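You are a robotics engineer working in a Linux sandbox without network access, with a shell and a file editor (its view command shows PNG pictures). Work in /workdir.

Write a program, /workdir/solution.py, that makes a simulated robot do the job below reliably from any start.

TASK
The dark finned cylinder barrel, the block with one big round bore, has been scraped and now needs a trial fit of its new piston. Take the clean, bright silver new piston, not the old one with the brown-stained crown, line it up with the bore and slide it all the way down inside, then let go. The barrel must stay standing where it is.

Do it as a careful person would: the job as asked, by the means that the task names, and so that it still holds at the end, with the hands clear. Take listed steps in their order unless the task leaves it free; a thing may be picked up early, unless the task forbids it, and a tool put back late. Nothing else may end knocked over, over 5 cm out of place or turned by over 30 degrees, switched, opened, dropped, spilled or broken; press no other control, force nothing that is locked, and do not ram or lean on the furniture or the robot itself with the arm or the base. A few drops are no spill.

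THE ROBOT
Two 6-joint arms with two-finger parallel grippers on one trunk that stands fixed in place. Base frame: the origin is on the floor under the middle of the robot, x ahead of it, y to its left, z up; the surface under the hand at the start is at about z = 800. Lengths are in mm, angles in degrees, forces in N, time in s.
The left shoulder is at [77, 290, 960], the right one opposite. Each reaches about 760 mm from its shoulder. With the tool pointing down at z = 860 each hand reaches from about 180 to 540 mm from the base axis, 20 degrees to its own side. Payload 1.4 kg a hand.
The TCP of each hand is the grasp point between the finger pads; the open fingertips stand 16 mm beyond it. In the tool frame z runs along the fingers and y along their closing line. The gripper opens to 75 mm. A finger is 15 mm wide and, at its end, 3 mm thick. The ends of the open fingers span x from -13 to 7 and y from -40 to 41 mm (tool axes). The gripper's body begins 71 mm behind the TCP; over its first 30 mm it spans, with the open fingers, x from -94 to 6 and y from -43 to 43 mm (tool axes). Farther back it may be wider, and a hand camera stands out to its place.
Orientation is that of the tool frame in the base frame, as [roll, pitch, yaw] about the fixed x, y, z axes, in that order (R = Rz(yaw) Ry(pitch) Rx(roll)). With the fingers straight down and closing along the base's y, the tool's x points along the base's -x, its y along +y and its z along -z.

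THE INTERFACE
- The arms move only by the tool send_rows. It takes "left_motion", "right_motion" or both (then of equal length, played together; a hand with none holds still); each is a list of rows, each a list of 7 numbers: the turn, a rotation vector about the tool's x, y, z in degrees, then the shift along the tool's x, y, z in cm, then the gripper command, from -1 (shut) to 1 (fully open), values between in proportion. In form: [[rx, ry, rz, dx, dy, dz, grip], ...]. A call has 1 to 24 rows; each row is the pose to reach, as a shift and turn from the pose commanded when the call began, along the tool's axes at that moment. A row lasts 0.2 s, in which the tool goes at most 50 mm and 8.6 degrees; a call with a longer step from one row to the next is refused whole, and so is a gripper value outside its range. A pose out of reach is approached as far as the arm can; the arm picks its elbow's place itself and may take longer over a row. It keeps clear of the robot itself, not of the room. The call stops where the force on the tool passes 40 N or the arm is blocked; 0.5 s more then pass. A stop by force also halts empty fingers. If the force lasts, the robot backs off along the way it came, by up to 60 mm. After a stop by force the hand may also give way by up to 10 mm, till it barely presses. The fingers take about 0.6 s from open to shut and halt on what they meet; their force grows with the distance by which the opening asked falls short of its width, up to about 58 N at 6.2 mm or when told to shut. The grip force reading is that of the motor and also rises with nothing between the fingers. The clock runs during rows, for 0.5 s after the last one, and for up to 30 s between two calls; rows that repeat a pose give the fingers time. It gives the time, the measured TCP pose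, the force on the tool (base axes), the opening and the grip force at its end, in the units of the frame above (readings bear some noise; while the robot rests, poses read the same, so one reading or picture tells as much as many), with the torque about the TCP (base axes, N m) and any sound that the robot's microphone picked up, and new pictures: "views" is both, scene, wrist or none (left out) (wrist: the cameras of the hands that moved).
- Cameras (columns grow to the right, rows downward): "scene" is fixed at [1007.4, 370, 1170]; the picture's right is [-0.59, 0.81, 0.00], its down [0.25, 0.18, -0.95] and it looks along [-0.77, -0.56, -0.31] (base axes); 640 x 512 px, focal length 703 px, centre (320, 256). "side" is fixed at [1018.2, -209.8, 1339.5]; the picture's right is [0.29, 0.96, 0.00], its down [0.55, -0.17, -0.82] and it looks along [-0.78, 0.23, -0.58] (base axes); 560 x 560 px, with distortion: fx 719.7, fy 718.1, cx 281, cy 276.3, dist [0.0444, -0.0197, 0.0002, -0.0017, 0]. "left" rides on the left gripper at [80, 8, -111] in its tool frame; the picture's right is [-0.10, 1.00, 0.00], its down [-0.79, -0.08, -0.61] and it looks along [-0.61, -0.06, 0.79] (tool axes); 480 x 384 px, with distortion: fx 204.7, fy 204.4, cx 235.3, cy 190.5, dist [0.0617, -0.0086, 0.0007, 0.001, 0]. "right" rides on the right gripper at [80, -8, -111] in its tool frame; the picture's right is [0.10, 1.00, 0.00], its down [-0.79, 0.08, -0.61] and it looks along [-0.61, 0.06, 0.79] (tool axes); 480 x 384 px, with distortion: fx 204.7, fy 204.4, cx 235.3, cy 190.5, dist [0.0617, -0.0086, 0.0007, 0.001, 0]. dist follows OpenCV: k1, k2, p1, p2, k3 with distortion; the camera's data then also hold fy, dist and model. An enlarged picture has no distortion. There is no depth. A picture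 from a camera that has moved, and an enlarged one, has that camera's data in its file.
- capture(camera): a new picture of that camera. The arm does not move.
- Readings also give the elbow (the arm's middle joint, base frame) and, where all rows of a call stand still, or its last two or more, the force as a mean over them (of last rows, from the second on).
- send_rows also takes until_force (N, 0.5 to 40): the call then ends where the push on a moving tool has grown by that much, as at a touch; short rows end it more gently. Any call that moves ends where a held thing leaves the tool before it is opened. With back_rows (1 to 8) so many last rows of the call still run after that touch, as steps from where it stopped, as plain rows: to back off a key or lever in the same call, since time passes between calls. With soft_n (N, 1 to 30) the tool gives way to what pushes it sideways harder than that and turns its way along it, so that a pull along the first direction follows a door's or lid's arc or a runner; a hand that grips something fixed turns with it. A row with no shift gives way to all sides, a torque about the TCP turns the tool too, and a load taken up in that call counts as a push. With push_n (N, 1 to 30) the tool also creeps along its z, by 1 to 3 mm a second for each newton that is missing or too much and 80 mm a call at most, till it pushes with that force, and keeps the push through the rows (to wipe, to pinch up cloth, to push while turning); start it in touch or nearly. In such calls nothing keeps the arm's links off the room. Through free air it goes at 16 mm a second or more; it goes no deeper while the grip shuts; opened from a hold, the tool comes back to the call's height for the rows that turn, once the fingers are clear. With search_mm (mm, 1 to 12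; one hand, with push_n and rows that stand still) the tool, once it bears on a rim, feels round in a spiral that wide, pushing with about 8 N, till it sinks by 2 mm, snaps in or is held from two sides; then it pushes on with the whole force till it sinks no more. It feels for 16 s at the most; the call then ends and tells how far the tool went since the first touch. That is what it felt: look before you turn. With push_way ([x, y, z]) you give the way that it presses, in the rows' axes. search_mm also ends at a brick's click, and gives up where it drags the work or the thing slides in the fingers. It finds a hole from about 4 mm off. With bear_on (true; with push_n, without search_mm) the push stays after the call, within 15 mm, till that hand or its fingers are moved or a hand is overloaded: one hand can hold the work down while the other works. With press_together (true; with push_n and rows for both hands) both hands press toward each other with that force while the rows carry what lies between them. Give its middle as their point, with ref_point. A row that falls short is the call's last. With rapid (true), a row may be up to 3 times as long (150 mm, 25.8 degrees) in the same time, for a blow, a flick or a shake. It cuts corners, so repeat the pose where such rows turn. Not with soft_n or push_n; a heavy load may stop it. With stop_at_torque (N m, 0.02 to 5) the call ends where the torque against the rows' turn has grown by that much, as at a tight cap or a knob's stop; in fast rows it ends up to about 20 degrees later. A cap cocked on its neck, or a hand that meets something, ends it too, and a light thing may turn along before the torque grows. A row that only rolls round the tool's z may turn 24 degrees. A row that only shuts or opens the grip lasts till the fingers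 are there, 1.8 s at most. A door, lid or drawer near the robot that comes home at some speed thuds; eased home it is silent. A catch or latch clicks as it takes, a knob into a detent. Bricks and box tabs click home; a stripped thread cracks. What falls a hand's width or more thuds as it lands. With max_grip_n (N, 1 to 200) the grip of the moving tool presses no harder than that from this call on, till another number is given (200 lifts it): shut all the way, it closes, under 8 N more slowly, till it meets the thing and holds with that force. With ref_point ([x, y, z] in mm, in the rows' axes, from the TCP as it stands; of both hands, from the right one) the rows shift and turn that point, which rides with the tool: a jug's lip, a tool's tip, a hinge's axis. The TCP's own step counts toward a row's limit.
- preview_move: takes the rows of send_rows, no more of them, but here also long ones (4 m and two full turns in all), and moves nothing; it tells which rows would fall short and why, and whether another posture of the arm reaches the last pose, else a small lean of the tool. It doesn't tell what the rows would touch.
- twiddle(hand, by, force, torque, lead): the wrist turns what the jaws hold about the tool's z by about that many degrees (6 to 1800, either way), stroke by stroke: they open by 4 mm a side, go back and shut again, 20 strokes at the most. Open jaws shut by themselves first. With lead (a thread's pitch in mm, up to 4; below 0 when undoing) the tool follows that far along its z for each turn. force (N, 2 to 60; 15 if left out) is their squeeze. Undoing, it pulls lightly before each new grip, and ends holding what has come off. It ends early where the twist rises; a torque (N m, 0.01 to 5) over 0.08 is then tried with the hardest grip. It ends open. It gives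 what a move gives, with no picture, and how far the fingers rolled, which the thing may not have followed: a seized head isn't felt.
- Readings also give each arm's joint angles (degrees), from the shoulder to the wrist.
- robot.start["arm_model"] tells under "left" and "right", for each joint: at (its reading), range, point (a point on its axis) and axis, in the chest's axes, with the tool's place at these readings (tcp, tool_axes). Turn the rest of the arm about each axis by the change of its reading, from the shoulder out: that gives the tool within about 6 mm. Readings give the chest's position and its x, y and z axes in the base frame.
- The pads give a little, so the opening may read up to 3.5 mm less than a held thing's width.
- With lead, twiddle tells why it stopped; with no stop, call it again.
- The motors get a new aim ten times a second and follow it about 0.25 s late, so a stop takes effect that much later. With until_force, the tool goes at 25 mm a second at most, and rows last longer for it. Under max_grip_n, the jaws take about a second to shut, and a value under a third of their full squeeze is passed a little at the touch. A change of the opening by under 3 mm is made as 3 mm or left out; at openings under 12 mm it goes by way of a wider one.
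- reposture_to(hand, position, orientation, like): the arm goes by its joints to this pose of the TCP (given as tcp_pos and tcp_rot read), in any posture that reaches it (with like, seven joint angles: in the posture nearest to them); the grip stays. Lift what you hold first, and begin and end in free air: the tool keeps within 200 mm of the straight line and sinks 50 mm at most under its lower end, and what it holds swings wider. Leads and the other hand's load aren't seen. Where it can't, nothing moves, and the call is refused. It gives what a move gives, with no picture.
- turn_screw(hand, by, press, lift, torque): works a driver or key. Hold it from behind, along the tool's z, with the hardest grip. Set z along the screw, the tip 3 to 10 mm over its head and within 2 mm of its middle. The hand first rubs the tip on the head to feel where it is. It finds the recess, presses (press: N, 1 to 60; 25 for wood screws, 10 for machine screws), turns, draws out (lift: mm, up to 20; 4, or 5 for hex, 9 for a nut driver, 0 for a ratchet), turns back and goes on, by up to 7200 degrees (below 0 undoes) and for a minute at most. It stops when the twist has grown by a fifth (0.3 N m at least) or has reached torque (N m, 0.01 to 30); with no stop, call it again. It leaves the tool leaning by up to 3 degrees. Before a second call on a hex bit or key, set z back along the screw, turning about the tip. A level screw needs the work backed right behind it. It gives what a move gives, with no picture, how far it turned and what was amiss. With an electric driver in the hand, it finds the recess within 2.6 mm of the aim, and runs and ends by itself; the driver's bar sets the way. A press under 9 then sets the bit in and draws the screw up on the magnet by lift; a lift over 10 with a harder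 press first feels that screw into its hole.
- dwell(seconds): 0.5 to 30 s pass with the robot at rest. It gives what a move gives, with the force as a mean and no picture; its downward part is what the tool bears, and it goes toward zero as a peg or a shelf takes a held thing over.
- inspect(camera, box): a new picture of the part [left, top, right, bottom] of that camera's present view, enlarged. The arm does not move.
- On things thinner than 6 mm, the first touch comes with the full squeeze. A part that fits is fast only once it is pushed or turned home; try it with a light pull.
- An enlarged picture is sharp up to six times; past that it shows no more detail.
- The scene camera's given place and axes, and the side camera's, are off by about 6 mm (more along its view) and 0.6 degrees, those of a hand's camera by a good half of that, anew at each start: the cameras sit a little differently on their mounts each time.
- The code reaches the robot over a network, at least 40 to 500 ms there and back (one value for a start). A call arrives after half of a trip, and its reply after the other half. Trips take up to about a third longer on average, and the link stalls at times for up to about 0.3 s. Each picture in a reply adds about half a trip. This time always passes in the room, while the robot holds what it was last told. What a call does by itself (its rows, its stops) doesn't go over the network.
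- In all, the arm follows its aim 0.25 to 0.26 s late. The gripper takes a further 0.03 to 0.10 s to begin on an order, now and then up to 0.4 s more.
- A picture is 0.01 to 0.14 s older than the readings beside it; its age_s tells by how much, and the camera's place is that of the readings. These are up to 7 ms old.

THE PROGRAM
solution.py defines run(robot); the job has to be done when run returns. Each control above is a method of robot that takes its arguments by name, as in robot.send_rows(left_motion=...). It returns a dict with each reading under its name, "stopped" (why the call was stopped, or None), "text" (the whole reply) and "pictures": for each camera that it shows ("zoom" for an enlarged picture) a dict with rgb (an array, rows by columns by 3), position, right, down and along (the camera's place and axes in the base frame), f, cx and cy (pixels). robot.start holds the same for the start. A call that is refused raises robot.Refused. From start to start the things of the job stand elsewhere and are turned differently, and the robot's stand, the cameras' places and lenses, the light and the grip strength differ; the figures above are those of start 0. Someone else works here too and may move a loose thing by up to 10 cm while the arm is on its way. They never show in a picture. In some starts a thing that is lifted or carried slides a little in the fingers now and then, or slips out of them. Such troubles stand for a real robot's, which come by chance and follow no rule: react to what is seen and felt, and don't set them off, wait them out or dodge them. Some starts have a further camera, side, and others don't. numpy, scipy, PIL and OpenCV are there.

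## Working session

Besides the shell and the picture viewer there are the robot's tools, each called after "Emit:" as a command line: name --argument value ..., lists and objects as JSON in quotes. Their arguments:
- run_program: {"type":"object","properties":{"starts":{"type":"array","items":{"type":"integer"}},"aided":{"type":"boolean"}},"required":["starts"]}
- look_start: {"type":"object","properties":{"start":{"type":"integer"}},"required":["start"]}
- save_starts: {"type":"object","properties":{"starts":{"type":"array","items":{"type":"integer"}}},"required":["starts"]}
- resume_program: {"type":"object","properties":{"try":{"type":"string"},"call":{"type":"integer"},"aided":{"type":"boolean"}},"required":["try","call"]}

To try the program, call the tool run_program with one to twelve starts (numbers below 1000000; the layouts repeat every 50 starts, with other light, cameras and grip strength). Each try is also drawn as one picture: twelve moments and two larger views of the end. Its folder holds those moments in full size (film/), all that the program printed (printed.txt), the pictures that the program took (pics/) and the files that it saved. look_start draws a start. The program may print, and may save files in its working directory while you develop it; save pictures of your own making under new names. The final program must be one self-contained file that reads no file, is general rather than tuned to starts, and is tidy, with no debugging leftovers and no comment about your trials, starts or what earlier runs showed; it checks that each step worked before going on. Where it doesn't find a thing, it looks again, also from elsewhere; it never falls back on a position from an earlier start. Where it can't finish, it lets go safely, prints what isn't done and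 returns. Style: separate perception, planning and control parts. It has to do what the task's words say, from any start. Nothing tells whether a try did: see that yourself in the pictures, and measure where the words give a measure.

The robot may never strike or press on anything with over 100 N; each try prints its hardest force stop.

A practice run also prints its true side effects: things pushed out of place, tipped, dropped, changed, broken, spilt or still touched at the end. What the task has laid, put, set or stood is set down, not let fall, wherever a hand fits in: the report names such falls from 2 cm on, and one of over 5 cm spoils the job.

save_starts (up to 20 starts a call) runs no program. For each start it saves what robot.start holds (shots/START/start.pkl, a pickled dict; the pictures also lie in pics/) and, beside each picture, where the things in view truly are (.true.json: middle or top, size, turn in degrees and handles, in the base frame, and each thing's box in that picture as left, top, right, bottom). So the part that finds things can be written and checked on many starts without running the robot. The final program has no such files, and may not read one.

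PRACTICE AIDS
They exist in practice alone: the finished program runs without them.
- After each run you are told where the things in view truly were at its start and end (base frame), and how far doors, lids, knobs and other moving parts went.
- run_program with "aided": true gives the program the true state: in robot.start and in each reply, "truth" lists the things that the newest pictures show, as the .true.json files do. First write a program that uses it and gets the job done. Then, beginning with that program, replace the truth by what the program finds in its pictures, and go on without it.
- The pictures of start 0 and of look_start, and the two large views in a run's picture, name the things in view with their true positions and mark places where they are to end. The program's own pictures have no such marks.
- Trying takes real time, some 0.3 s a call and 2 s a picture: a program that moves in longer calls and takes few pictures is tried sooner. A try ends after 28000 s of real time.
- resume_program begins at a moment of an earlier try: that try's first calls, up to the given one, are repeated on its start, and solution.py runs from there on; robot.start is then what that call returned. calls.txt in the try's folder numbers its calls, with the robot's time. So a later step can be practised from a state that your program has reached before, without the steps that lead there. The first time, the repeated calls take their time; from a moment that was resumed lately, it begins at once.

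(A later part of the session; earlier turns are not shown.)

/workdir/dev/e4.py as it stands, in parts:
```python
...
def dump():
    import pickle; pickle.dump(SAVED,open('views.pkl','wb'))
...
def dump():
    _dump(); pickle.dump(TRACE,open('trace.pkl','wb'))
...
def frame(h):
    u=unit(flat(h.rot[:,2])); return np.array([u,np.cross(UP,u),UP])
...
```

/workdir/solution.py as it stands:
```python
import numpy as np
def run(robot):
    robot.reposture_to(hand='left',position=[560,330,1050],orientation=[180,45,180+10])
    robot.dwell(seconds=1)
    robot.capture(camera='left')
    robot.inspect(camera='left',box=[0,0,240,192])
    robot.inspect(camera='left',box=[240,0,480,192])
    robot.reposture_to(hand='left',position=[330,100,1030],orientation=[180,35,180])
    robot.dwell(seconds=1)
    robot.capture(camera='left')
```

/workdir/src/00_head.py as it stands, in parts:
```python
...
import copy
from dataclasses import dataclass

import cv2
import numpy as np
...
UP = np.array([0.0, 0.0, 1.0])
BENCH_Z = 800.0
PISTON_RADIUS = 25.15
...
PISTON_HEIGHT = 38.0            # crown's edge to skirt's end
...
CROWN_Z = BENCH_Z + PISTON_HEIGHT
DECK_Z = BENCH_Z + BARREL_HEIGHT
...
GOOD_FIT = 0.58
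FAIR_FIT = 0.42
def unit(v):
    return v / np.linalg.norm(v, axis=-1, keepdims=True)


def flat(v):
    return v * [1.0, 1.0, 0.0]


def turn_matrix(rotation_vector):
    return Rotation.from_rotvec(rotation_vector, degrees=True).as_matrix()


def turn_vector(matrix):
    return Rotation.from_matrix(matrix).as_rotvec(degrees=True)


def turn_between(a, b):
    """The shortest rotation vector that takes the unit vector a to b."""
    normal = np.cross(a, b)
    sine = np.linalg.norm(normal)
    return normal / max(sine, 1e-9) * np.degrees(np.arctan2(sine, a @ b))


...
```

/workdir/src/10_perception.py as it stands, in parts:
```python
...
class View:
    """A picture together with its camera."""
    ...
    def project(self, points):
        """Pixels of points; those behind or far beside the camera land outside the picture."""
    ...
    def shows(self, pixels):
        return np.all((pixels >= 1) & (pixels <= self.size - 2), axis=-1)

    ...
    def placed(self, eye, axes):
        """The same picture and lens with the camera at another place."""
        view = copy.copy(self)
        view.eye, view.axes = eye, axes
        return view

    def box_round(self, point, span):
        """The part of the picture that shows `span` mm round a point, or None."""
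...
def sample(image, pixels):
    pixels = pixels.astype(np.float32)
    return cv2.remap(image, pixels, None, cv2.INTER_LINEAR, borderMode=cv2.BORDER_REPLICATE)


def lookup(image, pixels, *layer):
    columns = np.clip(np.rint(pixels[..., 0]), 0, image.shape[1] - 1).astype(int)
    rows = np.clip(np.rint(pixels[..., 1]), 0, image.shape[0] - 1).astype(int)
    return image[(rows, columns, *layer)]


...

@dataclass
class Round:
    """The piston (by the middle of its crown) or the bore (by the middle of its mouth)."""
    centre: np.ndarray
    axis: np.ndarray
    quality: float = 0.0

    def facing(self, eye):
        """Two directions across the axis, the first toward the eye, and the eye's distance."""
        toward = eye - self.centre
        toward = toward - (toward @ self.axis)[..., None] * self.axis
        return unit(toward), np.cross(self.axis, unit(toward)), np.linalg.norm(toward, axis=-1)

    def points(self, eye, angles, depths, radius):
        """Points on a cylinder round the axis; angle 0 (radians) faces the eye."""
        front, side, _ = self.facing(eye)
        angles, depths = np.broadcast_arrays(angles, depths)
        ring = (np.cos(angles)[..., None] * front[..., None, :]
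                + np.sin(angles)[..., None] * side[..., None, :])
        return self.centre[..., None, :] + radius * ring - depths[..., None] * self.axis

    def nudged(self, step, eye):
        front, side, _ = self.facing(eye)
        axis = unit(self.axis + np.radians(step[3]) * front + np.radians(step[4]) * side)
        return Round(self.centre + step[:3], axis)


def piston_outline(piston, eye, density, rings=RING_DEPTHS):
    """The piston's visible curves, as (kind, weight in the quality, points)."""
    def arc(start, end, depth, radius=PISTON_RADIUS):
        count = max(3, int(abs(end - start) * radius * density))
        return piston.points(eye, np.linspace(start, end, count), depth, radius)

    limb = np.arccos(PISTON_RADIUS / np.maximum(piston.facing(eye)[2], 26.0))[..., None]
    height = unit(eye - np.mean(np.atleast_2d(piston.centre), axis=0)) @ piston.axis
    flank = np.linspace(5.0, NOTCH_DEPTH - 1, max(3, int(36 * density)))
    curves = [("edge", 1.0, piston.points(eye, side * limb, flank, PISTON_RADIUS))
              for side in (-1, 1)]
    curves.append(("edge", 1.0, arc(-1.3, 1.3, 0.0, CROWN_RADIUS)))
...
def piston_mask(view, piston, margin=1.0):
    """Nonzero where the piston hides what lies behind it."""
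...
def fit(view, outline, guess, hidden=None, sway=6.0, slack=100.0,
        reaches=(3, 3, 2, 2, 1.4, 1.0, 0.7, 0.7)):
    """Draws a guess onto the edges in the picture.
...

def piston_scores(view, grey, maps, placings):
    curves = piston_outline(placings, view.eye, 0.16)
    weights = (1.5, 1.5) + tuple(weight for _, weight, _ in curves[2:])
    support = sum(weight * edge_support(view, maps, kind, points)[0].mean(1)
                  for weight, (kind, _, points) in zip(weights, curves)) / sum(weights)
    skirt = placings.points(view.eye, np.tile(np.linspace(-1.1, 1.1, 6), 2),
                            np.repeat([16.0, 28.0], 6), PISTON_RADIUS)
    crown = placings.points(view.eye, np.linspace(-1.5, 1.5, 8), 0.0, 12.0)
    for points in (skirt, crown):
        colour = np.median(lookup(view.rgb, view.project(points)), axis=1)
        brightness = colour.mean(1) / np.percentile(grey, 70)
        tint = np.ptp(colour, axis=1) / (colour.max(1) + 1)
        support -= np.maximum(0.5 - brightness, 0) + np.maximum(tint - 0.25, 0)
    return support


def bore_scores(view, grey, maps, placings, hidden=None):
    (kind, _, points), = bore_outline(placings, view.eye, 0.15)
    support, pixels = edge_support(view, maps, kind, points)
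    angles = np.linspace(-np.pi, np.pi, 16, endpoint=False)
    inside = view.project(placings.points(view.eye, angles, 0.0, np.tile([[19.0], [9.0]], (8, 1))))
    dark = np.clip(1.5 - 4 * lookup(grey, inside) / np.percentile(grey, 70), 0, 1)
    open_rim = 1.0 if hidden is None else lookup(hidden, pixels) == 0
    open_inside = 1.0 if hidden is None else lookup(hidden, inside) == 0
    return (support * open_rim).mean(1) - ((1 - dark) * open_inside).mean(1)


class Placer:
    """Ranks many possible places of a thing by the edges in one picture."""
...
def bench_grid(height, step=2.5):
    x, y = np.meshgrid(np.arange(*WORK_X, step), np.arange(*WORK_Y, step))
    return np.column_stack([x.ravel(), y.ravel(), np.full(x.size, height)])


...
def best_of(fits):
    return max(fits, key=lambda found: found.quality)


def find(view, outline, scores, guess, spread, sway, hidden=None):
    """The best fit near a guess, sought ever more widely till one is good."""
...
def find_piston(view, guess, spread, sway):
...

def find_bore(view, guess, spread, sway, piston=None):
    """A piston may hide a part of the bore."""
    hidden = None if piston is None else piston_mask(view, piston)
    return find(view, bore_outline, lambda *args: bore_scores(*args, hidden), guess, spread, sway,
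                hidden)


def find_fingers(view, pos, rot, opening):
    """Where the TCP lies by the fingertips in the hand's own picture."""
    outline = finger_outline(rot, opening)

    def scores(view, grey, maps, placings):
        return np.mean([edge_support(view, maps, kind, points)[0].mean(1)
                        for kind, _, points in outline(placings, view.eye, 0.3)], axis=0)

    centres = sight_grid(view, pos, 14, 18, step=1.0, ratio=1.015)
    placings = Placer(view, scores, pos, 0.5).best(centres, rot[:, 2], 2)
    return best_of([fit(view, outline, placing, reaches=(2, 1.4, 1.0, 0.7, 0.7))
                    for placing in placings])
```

```bash
cd /workdir && python3 - <<'EOF'
import re
p='src/10_perception.py'; s=open(p).read()
s=s.replace('''    quality: float = 0.0

    def facing''','''    quality: float = 0.0

    @property
    def foot(self):
        """The middle of the piston's lower end."""
        return self.centre - PISTON_HEIGHT * self.axis

    def facing''')
s=s.replace('''def piston_scores(view, grey, maps, placings):''','''def piston_colours(view, piston):
    """The colours of the crown and of the skirt."""
    crown = piston.points(view.eye, np.linspace(-1.5, 1.5, 8), 0.0, 12.0)
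    skirt = piston.points(view.eye, np.tile(np.linspace(-1.1, 1.1, 6), 2),
                          np.repeat([16.0, 28.0], 6), PISTON_RADIUS)
    return [np.median(lookup(view.rgb, view.project(points)), axis=-2) for points in (crown, skirt)]


def crown_is_clean(view, piston):
    """A stained crown is darker and browner than the skirt, whatever the light."""
    crown, skirt = piston_colours(view, piston)
    red, _, blue = (crown + 1) / (skirt + 1)
    return blue > 0.7 and blue > 0.85 * red


def darkness_inside(view, grey, bore):
    """The pixels of some points in the bore's mouth, and how dark each is (0 to 1)."""
    angles = np.linspace(-np.pi, np.pi, 16, endpoint=False)
    inside = view.project(bore.points(view.eye, angles, 0.0, np.tile([[19.0], [9.0]], (8, 1))))
    return inside, np.clip(1.5 - 4 * lookup(grey, inside) / np.percentile(grey, 70), 0, 1)


def mouth_is_clear(view, bore):
    return bore.quality > FAIR_FIT and darkness_inside(view, view.rgb.mean(2), bore)[1].mean() > 0.6


def clutter(view, spot):
    """How strong the edges are round a spot on the bench; bare bench gives little."""
    angles = np.linspace(-np.pi, np.pi, 120)
    pixels = view.project(np.stack([Round(spot, UP).points(view.eye, angles, 0.0, radius)
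                                    for radius in np.arange(5.0, 60.0, 3.0)]))
    grey = sample(cv2.GaussianBlur(view.rgb.mean(2), (0, 0), 1.0), pixels)
    unseen = 1 - view.shows(pixels).mean()
    return unseen + np.percentile(np.abs(np.diff(grey, axis=0)), 98) / (np.median(grey) + 1)


def piston_scores(view, grey, maps, placings):''')
s=s.replace('''    skirt = placings.points(view.eye, np.tile(np.linspace(-1.1, 1.1, 6), 2),
                            np.repeat([16.0, 28.0], 6), PISTON_RADIUS)
    crown = placings.points(view.eye, np.linspace(-1.5, 1.5, 8), 0.0, 12.0)
    for points in (skirt, crown):
        colour = np.median(lookup(view.rgb, view.project(points)), axis=1)
''','''    for colour in piston_colours(view, placings):
''')
s=s.replace('''    angles = np.linspace(-np.pi, np.pi, 16, endpoint=False)
    inside = view.project(placings.points(view.eye, angles, 0.0, np.tile([[19.0], [9.0]], (8, 1))))
    dark = np.clip(1.5 - 4 * lookup(grey, inside) / np.percentile(grey, 70), 0, 1)
    open_rim''','''    inside, dark = darkness_inside(view, grey, placings)
    open_rim''')
s=s.replace('''def find_bore(view''','''def find_new_piston(view, guess, spread, sway):
    piston = find_piston(view, guess, spread, sway)
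    return piston if crown_is_clean(view, piston) else Round(piston.centre, piston.axis)


def find_bore(view''')
s=s.replace('''def find_fingers(''','''def follow_bore(view, bore, piston):
    """A finer place for a known, upright bore of which the piston hides much."""
    return fit(view, bore_outline, Round(bore.centre, UP), piston_mask(view, piston), 0.2, 2.0)


def find_fingers(''')
s=s.rstrip('\n')+'''


@dataclass
class Sought:
    """A thing to look for on the bench."""
    name: str
    height: float
    scores: Callable
    find: Callable

    def seek(self, camera, sway, rises=(0.0,)):
        """Ranks places in a whole picture and checks them in close-ups; None if none holds.

        `rises` are further heights to try, for a camera whose lean is not well known.
        """
        view = camera.picture()
        grid = np.vstack([bench_grid(self.height + rise) for rise in rises])
        best = Round(grid.mean(0), UP)
        for placing in Placer(view, self.scores, best.centre, 1.5).best(grid, UP, 4):
            close_up = camera.close_up(placing.centre, 120)
            best = best_of([best, self.find(close_up, placing, 10, sway)])
            if best.quality > GOOD_FIT:
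                break
        return best if best.quality > FAIR_FIT else None

    def grounded(self, found, eye):
        """Weighs the distance told by the thing's size against that told by its known height."""
        sight = unit(found.centre - eye)
        place = found.centre + abs(sight[2]) ** 2 * sight * (self.height - found.centre[2]) / sight[2]
        return flat(place) + self.height * UP


NEW_PISTON = Sought("the new piston", CROWN_Z, piston_scores, find_new_piston)
BORE = Sought("the barrel's bore", DECK_Z, bore_scores, find_bore)


'''
open(p,'w').write(s)
p='src/00_head.py'; s=open(p).read()
s=s.replace('from dataclasses import dataclass\n','from dataclasses import dataclass\nfrom typing import Callable\n')
open(p,'w').write(s)
EOF
cat > src/20_planning.py <<'EOF'
# ------------------------------------------------------------------ planning

TIP_CORNER = np.array([5.3, 0.0, 16.0])     # the fingertips' lowest corner, in tool axes
GRIP_DEPTH = 16.0                           # how far that corner lies under the crown
GRIP_BEYOND = 2.5                           # and how far past the piston's axis
CAMERA = np.array([80.0, 0.0, -111.0])      # it hangs under a leaning hand
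CAMERA_ROOM = 22.0                          # the least height of its middle over the bench
HOVER_GAP = 22.0                            # between the skirt and the deck, for lining up
ENTRY_TILT = 3.0                            # the steepest at which the skirt still fits in
TRAVEL_Z = 965.0
BARREL_REACH = 72.0                         # the fins' farthest corner from the bore's axis
HAND_HULL = np.array([[x, side * y, z] for side in (-1, 1) for x, y, z in
                      ((5, 42, 16), (5, 50, -20), (5, 68, -55), (-40, 68, -60), (95, 25, -115))])
RELAY_COST = 20.0


def tool_rot(azimuth, tilt):
    """Fingers leaning `tilt` from straight down toward `azimuth`, closing level."""
    return Rotation.from_euler("xyz", [180.0, tilt, azimuth + 180.0], degrees=True).as_matrix()


def heading(rot):
    """The level direction in which leaning fingers point."""
    return unit(flat(rot[:, 2]))


def grip_depth(rot):
    """A hand that leans far grips higher up, to keep its camera off the bench."""
    return min(GRIP_DEPTH, PISTON_HEIGHT + (rot @ (CAMERA - TIP_CORNER))[2] - CAMERA_ROOM)


def grip_pos(crown, rot):
    """Where the TCP is while the fingers hold an upright piston with its crown at that place."""
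    return crown + GRIP_BEYOND * heading(rot) - grip_depth(rot) * UP - rot @ TIP_CORNER


def standoff(rot):
    """From the grip back to the place from which the hand comes in."""
    return 55.0 * UP - 45.0 * heading(rot)


def at_travel_height(pos):
    return flat(pos) + TRAVEL_Z * UP


def hover_crown(bore):
    return bore + (PISTON_HEIGHT + HOVER_GAP) * UP


class ArmModel:
    """An arm's kinematics."""

    def __init__(self, start, name):
        model = start["arm_model"][name]
        chest, axes = np.array(start["chest position"]), np.array(start["chest axes"])
        self.joints = [k for k, axis in enumerate(model["axis"]) if any(axis)]
        self.zero = np.array(model["at"])[self.joints]
        self.limits = np.array(model["range"])[self.joints].T
        self.points = chest + np.array(model["point"])[self.joints] @ axes
        self.axes = unit(np.array(model["axis"])[self.joints] @ axes)
        self.pos = chest + np.array(model["tcp"]) @ axes
        self.rot = (np.array(model["tool_axes"]) @ axes).T

    def azimuth(self, point):
        away = point - self.points[0]
        return np.degrees(np.arctan2(away[1], away[0]))

    def forward(self, angles):
        """The tool's place and axes, and its shift and turn per degree of each joint."""
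        rot, shift, points, axes = np.eye(3), np.zeros(3), [], []
        for point, axis, turn in zip(self.points, self.axes,
                                     turn_matrix(self.axes * (angles - self.zero)[:, None])):
            points.append(rot @ point + shift)
            axes.append(rot @ axis)
            shift, rot = shift + rot @ (point - turn @ point), rot @ turn
        pos = rot @ self.pos + shift
        return pos, rot @ self.rot, np.hstack([np.radians(np.cross(axes, pos - points)), axes]).T

    def elbow_bend(self, pos, rot):
        """How far the elbow is bent at that pose; None if the pose is out of reach."""
        angles = self.zero
        for _ in range(25):
            at_pos, at_rot, slopes = self.forward(angles)
            miss = np.r_[pos - at_pos, turn_vector(rot @ at_rot.T)]
            if np.abs(miss).max() < 0.3:
                return angles[2]
            step = np.linalg.solve(slopes.T @ slopes + 1e-3 * np.eye(6), slopes.T @ miss)
            angles = np.clip(angles + step / max(1.0, np.abs(step).max() / 20), *self.limits)
        return None


@dataclass
class Plan:
    """How to grip the piston; with `relay`, where to stand it for a better second grip."""
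    hand: str = ""
    tilt: float = 0.0
    azimuth: float = 0.0
    cost: float = np.inf
    relay: np.ndarray = None

    @property
    def rot(self):
        return tool_rot(self.azimuth, self.tilt)


def barrel_clearance(crown, rot, bore):
    """The least room between the barrel and the hand as it comes in to grip."""
    hull = grip_pos(crown, rot) + HAND_HULL @ rot.T
    hull = np.vstack([hull + share * standoff(rot) for share in (0.0, 0.5, 1.0)])
    beside = np.linalg.norm(flat(hull - bore), axis=1) - BARREL_REACH
    return np.maximum(beside, hull[:, 2] - DECK_Z - 10).min()


def reach_cost(model, crown, rot):
    """A nearly straight arm makes fine moves badly."""
    bend = model.elbow_bend(grip_pos(crown, rot), rot)
    return np.inf if bend is None else max(0.0, 75.0 - bend) ** 2 / 40


def plan_grip(models, crown, goal, bore):
    """The hand and the lean of its fingers that best serve to take the crown to the goal."""
    best = Plan()
    for tilt in np.arange(46.0, 63.0, 2.0):
        for name, model in models.items():
            rot = tool_rot(model.azimuth(goal), tilt - ENTRY_TILT)
            base = tilt - 46 + 3 * (GRIP_DEPTH - grip_depth(tool_rot(0, tilt)))
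            base += reach_cost(model, goal, rot) if base < best.cost else 0
            for swing in (0, -12, 12, -24, 24, -36, 36, -50, 50):
                plan = Plan(name, tilt, model.azimuth(crown) + swing, base + abs(swing) / 3)
                plan.cost += max(0.0, 20.0 - barrel_clearance(crown, plan.rot, bore)) ** 2 / 15
                plan.cost += reach_cost(model, crown, plan.rot) if plan.cost < best.cost else 0
                if plan.cost < best.cost:
                    best = plan
                if np.isinf(plan.cost):
                    break
    return best


def relay_spots(view, bore):
    """Bare places on the bench within easy reach of both hands, the best first."""
    spots = [np.array([x, y, BENCH_Z]) for x in (440.0, 480.0, 520.0) for y in range(-160, 161, 40)]
    spots = [spot for spot in spots if np.linalg.norm(flat(spot - bore)) > BARREL_REACH + 90]
    return sorted(spots, key=lambda spot: clutter(view, spot) + abs(spot[1]) / 1500)


def plan_job(models, crown, bore, view):
    """Straight to the bore if one hand serves for that, else by way of a nearer spot."""
    best = plan_grip(models, crown, hover_crown(bore), bore)
    for spot in relay_spots(view, bore)[:3]:
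        if best.cost < RELAY_COST or best.relay is not None:
            break
        between = spot + PISTON_HEIGHT * UP
        first = plan_grip(models, crown, between, bore)
        first.cost += RELAY_COST + plan_grip(models, between, hover_crown(bore), bore).cost
        first.relay = spot
        if first.cost < best.cost:
            best = first
    return best


EOF
cat > src/30_hand.py <<'EOF'
# ------------------------------------------------------------------- control

OPENING = 75.0
RELEASE_OPENING = 57.0                      # any wider, and the fingers would meet the dowels
HELD_OPENINGS = (44.0, 53.0)
GRIP_FORCE = 35.0
JOINT_STIFFNESS = np.radians([80.0, 80.0, 80.0, 10.0, 10.0, 10.0]) * 1000   # N mm a degree
JOINT_STICKING = np.array([0.25, 0.85, -0.75, 0.6, -0.3, 0.3])              # degrees
STILL = np.zeros(6)


class Setback(Exception):
    """A step did not work."""


class FixedCamera:
    def __init__(self, robot, name):
        self.robot, self.name = robot, name
        self.view = View(robot.start["pictures"][name])

    def picture(self):
        self.view = View(self.robot.capture(camera=self.name)["pictures"][self.name])
        return self.view

    def close_up(self, point, span):
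        box = self.view.box_round(point, span)
        return View(self.robot.inspect(camera=self.name, box=box)["pictures"]["zoom"])


class Hand:
    """One arm with its gripper and camera.

    A move is a shift and a turn (a rotation vector) in base axes, six numbers in all.
    The tool truly leans some degrees from where it is read. `lean` holds what the camera has
    shown of that, and `rot` is the tool's orientation corrected by it. `held` is the piston in
    tool axes while the fingers have it.
    """

    def __init__(self, robot, name):
        self.robot, self.name = robot, name
        self.side = 1 if name == "left" else -1
        self.model = ArmModel(robot.start, name)
        self.lean = np.eye(3)
        self.grip = 1.0
        self.held = None
        self.read(robot.start)
        self.aim_pos, self.aim_rot = self.pos, self.read_rot
        camera = View(robot.start["pictures"][name])
        self.given_eye = (camera.eye - self.pos) @ self.rot
        self.camera = camera.placed(self.given_eye, camera.axes @ self.rot)
        self.camera_quality = 0.0

    @property
    def rot(self):
        return self.read_rot @ self.lean

    @property
    def lag(self):
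        """The move from where the tool is to where it is told to be."""
        return np.r_[self.aim_pos - self.pos, turn_vector(self.aim_rot @ self.read_rot.T)]

    def to_tool(self, thing):
        return Round((thing.centre - self.pos) @ self.rot, thing.axis @ self.rot, thing.quality)

    def from_tool(self, thing):
        return Round(self.pos + self.rot @ thing.centre, self.rot @ thing.axis, thing.quality)

    def turn_about(self, point, turn):
        return np.r_[(turn_matrix(turn) - np.eye(3)) @ (self.pos - point), turn]

    def give(self, force):
        """How far the aim must lie beyond a touch for the soft joints to press with that force."""
        slopes = self.model.forward(self.angles)[2]
        return slopes @ (np.degrees(force @ slopes[:3]) / JOINT_STIFFNESS)

    # Moving

    def read(self, reply):
        self.pos = np.array(reply[self.name + "_tcp_pos"], float)
        self.read_rot = Rotation.from_euler("xyz", reply[self.name + "_tcp_rot"],
                                            degrees=True).as_matrix()
        self.angles = np.array(reply[self.name + "_joint angles"])[self.model.joints]
        self.opening = reply[self.name + "_opening"]
        if self.held is not None and self.opening < HELD_OPENINGS[0]:
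            self.held = None
            raise Setback("the piston has slipped out of the fingers")

    def send(self, moves, **options):
        """Plays moves from the present aim, one to a row."""
        rows = [[*(move[3:] @ self.aim_rot), *(move[:3] @ self.aim_rot / 10), self.grip]
                for move in moves]
        reply = self.robot.send_rows(**{self.name + "_motion": np.array(rows).tolist()}, **options)
        self.aim_pos = self.aim_pos + moves[-1][:3]
        self.aim_rot = turn_matrix(moves[-1][3:]) @ self.aim_rot
        try:
            self.read(reply)
        finally:
            if reply["stopped"]:
                self.aim_pos, self.aim_rot = self.pos, self.read_rot
        if reply["stopped"]:
            raise Setback(f"the {self.name} arm was stopped: {reply['stopped']}")

    def move_by(self, move, stride=12.0):
        """Eases in and out and ends at rest; `stride` is the mean mm to a row."""
        length = max(np.linalg.norm(move[:3]), 6 * np.linalg.norm(move[3:]))
        pieces = int(length // 600) + 1
        shares = np.linspace(0, 1, min(int(length / pieces / stride) + 2, 22) + 1)[1:]
        for _ in range(pieces):
            self.send(np.outer(np.r_[shares ** 2 * (3 - 2 * shares), 1, 1], move / pieces))

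    def travel(self, pos, rot, stride=22.0):
        turn = turn_vector(rot @ self.lean.T @ self.aim_rot.T)
        self.move_by(np.r_[pos - self.aim_pos, turn], stride)

    def settle(self, pos, rot, tolerance):
        """Corrects by the readings till the tool is there."""
        for _ in range(3):
            shift, turn = pos - self.pos, turn_vector(rot @ self.rot.T)
            if np.linalg.norm(shift) < tolerance and np.linalg.norm(turn) < 1.0:
                break
            self.move_by(np.r_[shift, turn])

    def tremble_by(self, move, strengths, swing=STILL):
        """Aims that far from where the tool is, trembling so that the joints don't stick.

        `strengths` gives the tremor of each row; `swing` is done once to either side meanwhile.
        """
        turn = turn_vector(turn_matrix(move[3:]) @ self.read_rot @ self.aim_rot.T)
        goal = np.r_[self.pos + move[:3] - self.aim_pos, turn]
        rows = np.arange(1, len(strengths) + 1)
        ramp = np.clip(np.linalg.norm(goal[:3]) / 6, 3, len(rows) - 2)
        tremor = self.model.forward(self.angles)[2] @ JOINT_STICKING
        moves = (np.outer(np.minimum(rows / ramp, 1), goal)
                 - np.outer((-1.0) ** rows * strengths, tremor)
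                 + np.outer(np.sin(2 * np.pi * rows / (len(rows) + 1)), swing))
        self.send([*moves, goal, goal])

    def set_opening(self, opening):
        self.held = None
        self.grip = 2 * opening / OPENING - 1
        self.send([STILL] * 2, max_grip_n=GRIP_FORCE)

    def rise(self):
        """Up to the height at which nothing on the bench is in the way."""
        if self.pos[2] < TRAVEL_Z - 25:
            self.move_by(np.r_[(TRAVEL_Z - self.aim_pos[2]) * UP, np.zeros(3)], stride=18.0)

    def park(self):
        rest = np.array([250.0, self.side * 420.0, 1010.0])
        if np.linalg.norm(self.pos - rest) > 40:
            self.rise()
            self.travel(rest, tool_rot(0, 20), stride=30.0)

    # Looking

    def mounted(self, view):
        return view.placed(self.pos + self.rot @ self.camera.eye, self.camera.axes @ self.rot.T)

    def steady_view(self, take):
        """Takes a picture, anew if the arm was still moving, and updates the readings by it."""
        for _ in range(3):
            view, before = View(take()), self.pos
            self.read_rot = Rotation.from_matrix(view.axes.T @ self.camera.axes).as_matrix()
            self.pos = view.eye - self.read_rot @ self.given_eye
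            if np.linalg.norm(self.pos - before) < 1.6:
                break
            self.read(self.robot.dwell(seconds=0.5))
        return self.mounted(view)

    def picture(self):
        return self.steady_view(lambda: self.robot.capture(camera=self.name)["pictures"][self.name])

    def close_up(self, point, span):
        box = self.mounted(self.camera).box_round(point, span)
        if box is None:
            return self.picture()
        return self.steady_view(
            lambda: self.robot.inspect(camera=self.name, box=box)["pictures"]["zoom"])

    def calibrate_camera(self):
        """Corrects the camera's place on the hand by where it sees the open fingertips."""
        if self.camera_quality < FAIR_FIT:
            view = self.close_up(self.pos + self.rot @ TIP_CORNER, 95)
            tcp = find_fingers(view, self.pos, self.rot, self.opening)
            if tcp.quality > max(self.camera_quality, 0.25):
                self.camera.eye = self.camera.eye - (tcp.centre - self.pos) @ self.rot
                self.camera_quality = tcp.quality

    def level_by(self, upright):
        """Corrects the lean by a thing known to be upright, and gives that thing corrected too."""
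        seen = self.to_tool(upright)
        self.lean = self.read_rot.T @ turn_matrix(turn_between(upright.axis, UP)) @ self.rot
        return self.from_tool(seen)

    def see_standing_piston(self, piston, spread, sway):
        view = self.close_up(piston.centre - PISTON_HEIGHT / 2 * UP, 70 + 2 * spread)
        piston = find_new_piston(view, piston, spread, sway)
        if piston.quality < FAIR_FIT:
            raise Setback("the piston is not where it was seen")
        return self.level_by(piston)

    def see_held(self, view=None):
        """Measures how the piston sits in the fingers, more widely if it has slid."""
        for spread, sway in ((6, 3), (12, 8), (20, 16)):
            guess = self.from_tool(self.held)
            if view is None or spread > 6:
                view = self.close_up(guess.centre - PISTON_HEIGHT / 2 * UP, 70 + 2 * spread)
            piston = find_piston(view, self.from_tool(self.held), spread, sway)
            if piston.quality > (GOOD_FIT if spread == 6 else FAIR_FIT):
                self.held = self.to_tool(piston)
                return piston
        raise Setback("the piston cannot be made out in the fingers")


EOF
cat > src/40_job.py <<'EOF'
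SETTLING = np.linspace(2.0, 0.5, 10)                # tremors: to come to rest in free air,
TOUCHING = np.r_[np.full(5, 1.3), 0.9, 0.6]         # to land on something,
RUBBING = np.r_[np.full(12, 1.2), 0.85, 0.55]       # and to work the skirt into the mouth
LANDING = np.array([-3.0, 0.0, 0.0])                # here the skirt's low edge dips in
BEYOND = np.array([2.5, 0.0, 0.0])                  # this holds it against the far wall
ENTERED_DEPTH = 2.5
GUIDED_DEPTH = 9.0                                  # from here on the bore keeps it upright
RELEASE_DEPTH = 16.0                                # the fingertips are nearly on the deck


class Guide:
    """Fine moves of the held piston's foot round a target.

    Offsets are (ahead, left, up) as the fingers point; a tilt leans the crown ahead.
    """

    def __init__(self, hand, target):
        self.hand, self.target = hand, target
        ahead = heading(hand.rot)
        self.frame = np.array([ahead, np.cross(UP, ahead), UP])
        hand.tremble_by(hand.lag, SETTLING)
        self.lag = hand.lag

    @property
    def piston(self):
        return self.hand.from_tool(self.hand.held)

    @property
    def offset(self):
        return self.frame @ (self.piston.foot - self.target)

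    def move(self, offset, tilt, strengths, load=0.0, twist=0.0):
        """`load` presses the piston down there; `twist` wrings it about its axis on the way."""
        hand, piston = self.hand, self.piston
        axis = unit(UP + np.tan(np.radians(tilt)) * self.frame[0])
        move = hand.turn_about(piston.foot, turn_between(piston.axis, axis))
        move[:3] += (offset - self.offset) @ self.frame
        hand.tremble_by(move + self.lag + hand.give(-load * UP), strengths,
                        hand.turn_about(piston.foot, twist * UP))

    def hover(self, offset, tilt):
        """A move in free air, which also shows how far the arm lags here."""
        self.move(offset, tilt, SETTLING)
        self.lag = (self.lag + 2 * self.hand.lag) / 3

    def set_down(self):
        self.hover(20 * UP, 0)
        self.hover(8 * UP, 0)
        for _ in range(8):
            height = self.offset[2]
            self.move(np.r_[0, 0, min(height - 3, 3)], 0, TOUCHING, load=0.3)
            if height < 6 and height - self.offset[2] < 1.0:
                return


class Fitting(Guide):
    """Works the held piston into the bore, whose mouth is the target."""

    @property
    def depth(self):
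        return -self.offset[2]

    def both_in_view(self, margin):
        """A close-up of piston and bore, and the piston in it."""
        crown = self.piston.centre
        view = self.hand.close_up((crown + self.target) / 2 - 4 * UP,
                                  np.linalg.norm(crown - self.target) + 45 + 2 * margin)
        return view, self.hand.see_held(view)

    def sight_bore(self, spread, sway):
        """Finds the bore from high enough to see it whole, and levels the hand by it."""
        view, piston = self.both_in_view(spread)
        bore = find_bore(view, Round(self.target, UP), spread, sway, piston)
        if bore.quality < FAIR_FIT:
            raise Setback("the bore is not where it was seen")
        self.target = self.hand.level_by(bore).centre

    def line_up(self):
        """Brings the skirt, slightly tilted, to just over its landing place."""
        self.hover(LANDING + (HOVER_GAP + 8) * UP, ENTRY_TILT)
        self.sight_bore(8, 3)
        for gap, tolerance in ((HOVER_GAP - 5, 0.0), (9, 1.5), (8, 2.0), (8, 2.5), (8, 3.0)):
            self.hover(LANDING + gap * UP, ENTRY_TILT)
            view, piston = self.both_in_view(3)
            bore = follow_bore(view, Round(self.target, UP), piston)
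            if bore.quality > FAIR_FIT:
                self.target = bore.centre
                if np.linalg.norm((self.offset - LANDING)[:2]) < tolerance:
                    return True
        return False

    def enter(self):
        """Dips the skirt's low edge into the mouth and wrings it along to the far wall."""
        self.move(LANDING, ENTRY_TILT + 0.2, TOUCHING, load=0.9)
        for stroke in range(6):
            if self.depth > ENTERED_DEPTH:
                break
            on_far_rim = self.offset[0] > 0.8
            self.move(LANDING if on_far_rim else BEYOND, ENTRY_TILT - (0 if on_far_rim else 0.7),
                      RUBBING, load=min(1.3 + 0.2 * stroke, 2.0), twist=4.0 * (-1) ** stroke)
        return self.depth > ENTERED_DEPTH

    def slide(self):
        """Sets the piston upright and slides it down as far as the fingers can follow."""
        stalls = 0
        while self.depth < RELEASE_DEPTH - 2 and stalls < 3:
            depth = self.depth
            self.move(self.offset - 2 * UP, 0, TOUCHING, load=0.5 + 0.4 * stalls,
                      twist=1.5 * stalls)
            stalls += self.depth - depth < 1.0
        return self.depth > GUIDED_DEPTH

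    def withdraw(self):
        self.move(self.offset * [1, 1, 0] + 12 * UP, 0, RUBBING)

    def insert(self):
        self.sight_bore(45, 5)
        for _ in range(5):
            if self.line_up() and self.enter() and self.slide():
                return
            self.withdraw()
        raise Setback("the piston does not go into the bore")


class Job:
    def __init__(self, robot):
        self.hands = {name: Hand(robot, name) for name in ("left", "right")}
        self.cameras = [FixedCamera(robot, name) for name in ("side", "scene")
                        if name in robot.start["pictures"]]
        self.stand = None       # where the held piston stood

    def locate(self, sought):
        """Looks with the fixed cameras, then with each hand's from over the bench's edge."""
        for camera in self.cameras:
            found = sought.seek(camera, 2)
            if found is not None:
                return sought.grounded(found, camera.view.eye)
        for hand in self.hands.values():
            self.take_hand(hand.name).travel(np.array([330.0, hand.side * 130.0, 1030.0]),
                                             tool_rot(-10 * hand.side, 35))
            found = sought.seek(hand, 7, rises=(-30.0, 0.0, 30.0))
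            if found is not None:
                return sought.grounded(hand.level_by(found), hand.mounted(hand.camera).eye)
        raise Setback(f"{sought.name} is nowhere to be seen")

    def take_hand(self, name):
        """That hand, with the other out of its way."""
        for hand in self.hands.values():
            if hand.name != name:
                hand.park()
        return self.hands[name]

    def approach(self, crown, bore):
        """Brings a hand near the piston, planning anew till its camera agrees on the place."""
        models = {name: hand.model for name, hand in self.hands.items()}
        for _ in range(3):
            plan = plan_job(models, crown, bore, self.cameras[0].view)
            if np.isinf(plan.cost):
                raise Setback("the piston or the barrel is out of reach")
            self.hands[plan.hand].calibrate_camera()
            hand = self.take_hand(plan.hand)
            hand.travel(at_travel_height(grip_pos(crown, plan.rot) + 2 * standoff(plan.rot)), plan.rot)
            hand.calibrate_camera()
            piston = hand.see_standing_piston(Round(crown, UP), 45, 7)
            if np.linalg.norm(flat(piston.centre - crown)) < 25:
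                return plan, hand, piston
            crown = flat(piston.centre) + CROWN_Z * UP
        raise Setback("the piston's place is in doubt")

    def pick(self, hand, rot, piston):
        """Closes in on the piston look by look, grips it and lifts it."""
        for share, spread in ((1.0, 20), (0.35, 8), (0, 8), (0, 8), (0, 8), (0, 8)):
            hand.settle(grip_pos(piston.centre, rot) + share * standoff(rot), rot, 1.5 + 6 * share)
            piston = hand.see_standing_piston(piston, spread, 3)
            if share == 0 and np.linalg.norm(grip_pos(piston.centre, rot) - hand.pos) < 2.5:
                break
        else:
            raise Setback("the hand does not come to rest at the piston")
        seen = hand.to_tool(piston)
        hand.set_opening(0)
        if not HELD_OPENINGS[0] < hand.opening < HELD_OPENINGS[1]:
            raise Setback("the fingers have missed the piston")
        hand.held, self.stand = seen, piston.foot
        hand.travel(at_travel_height(hand.pos - 30 * heading(rot)), rot, stride=16.0)
        hand.see_held()

    def carry(self, hand, place, tilt):
        """Takes the piston, with that tilt, to high over a place."""
        rot = tool_rot(hand.model.azimuth(place), 0)
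        ahead = -rot[:, 0]
        swing = turn_between(heading(hand.rot), ahead)
        rot = turn_matrix(swing) @ hand.rot
        axis = unit(UP + np.tan(np.radians(tilt)) * ahead)
        rot = turn_matrix(turn_between(rot @ hand.held.axis, axis)) @ rot
        hand.travel(at_travel_height(place - rot @ hand.held.foot), rot, stride=18.0)

    def stand_piston(self, hand, spot):
        hand.rise()
        self.carry(hand, spot, 0)
        Guide(hand, spot).set_down()

    def check_bore(self, hand, mouth):
        """Says whether the piston has sunk out of sight."""
        view = hand.close_up(mouth, 100)
        return mouth_is_clear(view, find_bore(view, Round(mouth, UP), 10, 3))

    def fit_piston(self, hand, bore):
        self.carry(hand, bore, ENTRY_TILT)
        fitting = Fitting(hand, bore)
        fitting.insert()
        hand.tremble_by(fitting.lag, TOUCHING / 2)
        hand.set_opening(RELEASE_OPENING)
        hand.rise()
        return self.check_bore(hand, fitting.target)

    def attempt(self):
        """One go, from looking for the things on; says whether the piston is in."""
        bore = self.locate(BORE)
        plan, hand, piston = self.approach(self.locate(NEW_PISTON), bore)
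        self.pick(hand, plan.rot, piston)
        if plan.relay is None:
            return self.fit_piston(hand, bore)
        self.stand = plan.relay
        return False

    def let_go(self):
        """Stands a held piston on the bench and takes both hands out of the way."""
        for hand in self.hands.values():
            if hand.held is not None:
                self.stand_piston(hand, self.stand)
            if hand.grip < 1 and hand.grip != 2 * RELEASE_OPENING / OPENING - 1:
                hand.set_opening(OPENING)
            hand.park()
            if hand.grip < 1:
                hand.set_opening(OPENING)


def run(robot):
    job, done = Job(robot), False
    for _ in range(8):
        try:
            done = job.attempt()
        except (Setback, robot.Refused) as setback:
            print(f"Setback: {setback}.")
        for _ in range(3):
            try:
                job.let_go()
                break
            except (Setback, robot.Refused) as setback:
                print(f"Setback while letting go: {setback}.")
        if done:
            print("The new piston has slid down the bore, and the hands are clear.")
            return
    print("Not done: the new piston has not been seen to go down the bore.")
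EOF
cat > dev/trace.py <<'EOF'


# ======================= dev tracing (not part of the final program)
import pickle,time,functools
np.set_printoptions(linewidth=200,suppress=True,precision=2)
SAVED=[]; T={'t':0}; ROBOT=[None]; NO_SIDE=False
def fmt(t): return 'None' if t is None else f'{t.centre.round(1)} {np.degrees(t.axis[:2]).round(1)} q{t.quality:.2f}'
def log(*a): print(f"[{T['t']:.0f}]",*a)
def keep(tag,view,**kw):
    SAVED.append(dict(tag=tag,rgb=view.rgb.astype(np.uint8),eye=view.eye,axes=view.axes,focal=view.focal,middle=view.middle,lens=view.lens,
        **{k:((v.centre,v.axis,v.quality) if isinstance(v,Round) else v) for k,v in kw.items()}))
def after(owner,name):
    def deco(f):
        g=owner[name] if isinstance(owner,dict) else getattr(owner,name)
        def w(*a,**k):
            t=time.process_time(); r=g(*a,**k); T['dt']=time.process_time()-t; f(r,*a,**k); return r
        owner.__setitem__(name,w) if isinstance(owner,dict) else setattr(owner,name,w)
    return deco
G=globals()
@after(G,'find_piston')
def _(r,view,guess,spread,sway):
    keep('piston',view,piston=r,guess=guess,spread=spread,sway=sway); log(f'  piston#{len(SAVED)-1}',fmt(r),'moved',(r.centre-guess.centre).round(1),'clean',crown_is_clean(view,r),f"{T['dt']:.1f}s")
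@after(G,'find_bore')
def _(r,view,guess,spread,sway,piston=None):
    keep('bore',view,bore=r,piston=piston,guess=guess,spread=spread,sway=sway); log(f'  bore#{len(SAVED)-1}',fmt(r),'moved',(r.centre-guess.centre).round(1),f"{T['dt']:.1f}s")
BORE.find=find_bore
@after(G,'follow_bore')
def _(r,view,guess,piston):
    keep('follow',view,bore=r,piston=piston); log(f'  follow#{len(SAVED)-1}',fmt(r),'moved',(r.centre-guess.centre).round(1))
@after(G,'find_fingers')
def _(r,view,pos,rot,opening): log('  fingers',((r.centre-pos)@rot).round(1),round(r.quality,2))
@after(G,'plan_job')
def _(r,models,crown,bore,view): log('PLAN',r,crown,bore,f"{T['dt']:.1f}s")
@after(G,'mouth_is_clear')
def _(r,view,bore): log('mouth clear',r,darkness_inside(view,view.rgb.mean(2),bore)[1].mean())
@after(Job,'locate')
def _(r,job,sought): log('LOCATED',sought.name,r)
@after(Hand,'see_held')
def _(r,h,view=None): log('  held',fmt(h.held),'open',h.opening)
@after(Hand,'level_by')
def _(r,h,u): log('  lean',turn_vector(h.lean).round(1))
@after(Hand,'set_opening')
def _(r,h,o): log('opening',o,'->',h.opening,'at',h.pos)
@after(Guide,'move')
def _(r,g,offset,tilt,strengths,load=0,twist=0):
    log('MOVE to',np.round(offset,1),f't{tilt:.1f} F{load:.1f} w{twist:.0f} ->',g.offset.round(1),np.degrees(g.frame@g.piston.axis)[:2].round(1),'bend',round(g.hand.angles[2]))
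_read=Hand.read
def read(self,reply):
    T['t']=reply['t']
    extra=[l for l in reply.get('text','').split('\n') if l and not l.startswith(('left','right','chest','t:'))]
    if reply is not self.robot.start and (extra or reply.get('stopped')): log('   REPLY',reply.get('stopped'),extra,reply[self.name+'_tcp_pos'],reply[self.name+'_opening'])
    _read(self,reply)
Hand.read=read
_run=run
def run(robot):
    if NO_SIDE: robot.start['pictures'].pop('side',None)
    try: _run(robot)
    finally: pickle.dump(SAVED,open('views.pkl','wb'))
EOF
cat src/*.py dev/trace.py > solution.py; python3 -c "import ast;ast.parse(open('solution.py').read())"; python3 -m pyflakes solution.py 2>&1 | head
```

```text
python3.13: No module named pyflakes
```

Emit:
run_program --starts '[2]'

```text
start 2: the program ran to its end; ended at 112 s after 54 calls; force stops 0; side effects: none; picture: runs/039_start2/film.png
truly, at the start (base frame, mm): new piston middle [427.0, 57.0, 820.0], turned -120.0 degrees; dowel pin middle [494.0, 156.0, 888.0], turned -157.0 degrees; dowel pin middle [524.0, 220.0, 888.0], turned -157.0 degrees; cylinder barrel middle [511.0, 178.0, 844.0], turned -157.0 degrees; air filter box middle [684.0, 388.0, 843.0], turned -90.0 degrees
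truly, at the end (base frame, mm): new piston middle [509.0, 188.0, 820.0], turned -142.0 degrees; cylinder bore top [509.0, 188.0, 800.0], turned -127.0 degrees; dowel pin middle [524.0, 220.0, 888.0], turned -157.0 degrees; dowel pin middle [494.0, 156.0, 888.0], turned -157.0 degrees; cylinder barrel middle [511.0, 178.0, 844.0], turned -157.0 degrees; large spanner middle [600.0, 575.0, 804.0], turned 144.0 degrees; engine bracket middle [605.0, 598.0, 802.0], turned 144.0 degrees
]
[54]   piston#10 [492.8  40.2 840.7] [-0.1 -0. ] q0.73 moved [-0.6  0.2  0.3] clean True 0.1s
[54]   lean [ 2.   0.8 -2. ]
[57] opening 0 -> 49.0 at [488.4  39.  839.8]
[60]   piston#11 [459.9  38.  952.1] [ 1.7 -1. ] q0.66 moved [-0.6  0.1  0.1] clean True 0.2s
[60]   held [-3.9  0.1  2. ] [-41.2  -0. ] q0.66 open 49.0
[67]   piston#12 [513.3 189.9 959. ] [ 4.  -0.7] q0.74 moved [-0.3  0.1  0.1] clean True 0.2s
[67]   held [-3.7  0.1  1.7] [-40.9   0.2] q0.74 open 49.0
[67]   bore#13 [510.4 187.4 887.8] [ 0.8 -0.5] q0.86 moved [-5.7 -3.  -0.2] 0.0s
[67]   lean [ 2.2 -0.1 -2.2]
[71] MOVE to [-3.  0. 30.] t3.0 F0.0 w0 -> [-2.9  1.  30.7] [ 2.8 -0.1] bend 102
[71]   piston#14 [510.7 188.1 956.1] [ 2.7 -1. ] q0.70 moved [ 0. -0. -0.] clean True 0.1s
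[71]   held [-3.7  0.1  1.8] [-41.1   0.1] q0.70 open 49.0
[71]   bore#15 [511.3 187.7 888.4] [ 0.1 -0. ] q0.87 moved [-0.   1.   0.6] 0.0s
[71]   lean [ 2.2 -0.2 -2.2]
[74] MOVE to [-3.  0. 17.] t3.0 F0.0 w0 -> [-1.3  1.  17.4] [ 3.  -0.1] bend 104
[74]   piston#16 [512.4 188.8 943.4] [ 2.9 -0.9] q0.70 moved [ 0.1 -0.  -0.1] clean True 0.1s
[74]   held [-3.7  0.1  1.9] [-41.1   0. ] q0.70 open 49.0
[74]   follow#17 [511.  188.  888.3] [-0. -0.] q0.86 moved [-0.3  0.3 -0.1]
[78] MOVE to [-3.  0.  9.] t3.0 F0.0 w0 -> [-3.4 -0.5  8.5] [ 3.2 -0. ] bend 106
[78]   piston#18 [510.2 188.  934.6] [ 3.  -0.8] q0.72 moved [-0.1  0.   0. ] clean True 0.1s
[78]   held [-3.7  0.1  1.8] [-41.1   0. ] q0.72 open 49.0
[78]   follow#19 [511.2 187.4 888.4] [-0. -0.] q0.83 moved [ 0.2 -0.6  0.1]
[81] MOVE to [-3.  0.  0.] t3.2 F0.9 w0 -> [-4.6  0.2  0. ] [ 3.5 -0.1] bend 107
[85] MOVE to [2.5 0.  0. ] t2.3 F1.3 w4 -> [-1.1 -1.1 -2.4] [2.8 0.4] bend 107
[89] MOVE to [2.5 0.  0. ] t2.3 F1.5 w-4 -> [-1.   0.1 -2.7] [2.8 0. ] bend 107
[91] MOVE to [-1.   0.1 -4.7] t0.0 F0.5 w0 -> [-1.  -0.8 -5.7] [-0.3  0. ] bend 112
[94] MOVE to [-1.  -0.8 -7.7] t0.0 F0.5 w0 -> [-1.  -1.  -6.9] [-0.2  0. ] bend 112
[96] MOVE to [-1.  -1.  -8.9] t0.0 F0.5 w0 -> [-1.2 -0.9 -7.8] [-0.3 -0.1] bend 112
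[99] MOVE to [-1.2 -0.9 -9.8] t0.0 F0.9 w2 -> [ -1.2  -0.9 -11.1] [-0.1  0. ] bend 113
[101] MOVE to [ -1.2  -0.9 -13.1] t0.0 F0.9 w2 -> [ -1.1  -1.2 -14.6] [-0.1  0.1] bend 113
[105] opening 57.0 -> 57.4 at [507.1 186.8 911. ]
[107]   bore#20 [511.  187.  888.6] [-0.1 -0.1] q0.85 moved [-0.3 -0.4  0.2] 0.0s
[107] mouth clear True 0.9873203
[112] opening 75.0 -> 74.9 at [ 248.8  419.5 1008. ]
The new piston has slid down the bore, and the hands are clear.
```

```bash
cd /workdir && head -32 runs/039_start2/printed.txt
```

```text
[0]   bore#0 [517.7 193.7 896.5] [-0.2 -0.1] q0.89 moved [2.7 6.2 8.5] 0.0s
[0] LOCATED the barrel's bore [516.05 190.49 888.  ]
[0]   piston#1 [435.1  61.1 842.9] [-0.1 -0. ] q0.82 moved [2.6 6.1 4.9] clean True 0.7s
[0] LOCATED the new piston [434.07  59.03 838.  ]
[0] PLAN Plan(hand='left', tilt=np.float64(46.0), azimuth=np.float64(-32.774590814445084), cost=np.float64(0.6595003046534296), relay=None) [434.07  59.03 838.  ] [516.05 190.49 888.  ] 0.3s
[0]   fingers [-6.3 -0.5  4.4] 0.57
[15]   piston#2 [432.3  59.3 837.7] [-1.6 -2.4] q0.77 moved [-1.8  0.2 -0.3] clean True 0.3s
[15]   lean [ 2.   0.1 -2. ]
[18]   piston#3 [428.7  54.6 838.2] [ 0.  -0.1] q0.76 moved [-0.1  0.5  0.4] clean True 0.3s
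[18]   lean [ 2.   0.1 -2.1]
[23]   piston#4 [480.7  43.9 838. ] [ 1.3 -0.3] q0.36 moved [ 52.  -10.6  -0.2] clean True 2.2s
Setback: the piston is not where it was seen.
[32]   bore#5 [517.6 193.4 896.1] [-0.2 -0.1] q0.89 moved [2.6 3.4 8.1] 0.0s
[32] LOCATED the barrel's bore [516.02 190.34 888.  ]
[32]   piston#6 [500.9  45.1 844.1] [-0.1 -0.1] q0.84 moved [3.4 7.6 6.1] clean True 0.9s
[32] LOCATED the new piston [499.8   42.52 838.  ]
[32] PLAN Plan(hand='left', tilt=np.float64(46.0), azimuth=np.float64(5.665776090111525), cost=np.float64(12.0), relay=None) [499.8   42.52 838.  ] [516.02 190.34 888.  ] 0.3s
[43]   piston#7 [495.2  36.4 841.7] [-0.8  0.3] q0.74 moved [-4.6 -6.1  3.7] clean True 1.3s
[43]   lean [ 1.8  0.8 -1.8]
[48]   piston#8 [494.   39.9 840.4] [ 0.1 -0.1] q0.72 moved [ 0.5  2.9 -0.1] clean True 0.2s
[48]   lean [ 1.9  0.7 -2. ]
[52]   piston#9 [493.5  40.1 840.5] [ 0.  -0.1] q0.76 moved [-0.6  0.4  0. ] clean True 0.1s
[52]   lean [ 2.   0.7 -2. ]
[54]   piston#10 [492.8  40.2 840.7] [-0.1 -0. ] q0.73 moved [-0.6  0.2  0.3] clean True 0.1s
[54]   lean [ 2.   0.8 -2. ]
[57] opening 0 -> 49.0 at [488.4  39.  839.8]
[60]   piston#11 [459.9  38.  952.1] [ 1.7 -1. ] q0.66 moved [-0.6  0.1  0.1] clean True 0.2s
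[60]   held [-3.9  0.1  2. ] [-41.2  -0. ] q0.66 open 49.0
[67]   piston#12 [513.3 189.9 959. ] [ 4.  -0.7] q0.74 moved [-0.3  0.1  0.1] clean True 0.2s
[67]   held [-3.7  0.1  1.7] [-40.9   0.2] q0.74 open 49.0
[67]   bore#13 [510.4 187.4 887.8] [ 0.8 -0.5] q0.86 moved [-5.7 -3.  -0.2] 0.0s
[67]   lean [ 2.2 -0.1 -2.2]
```

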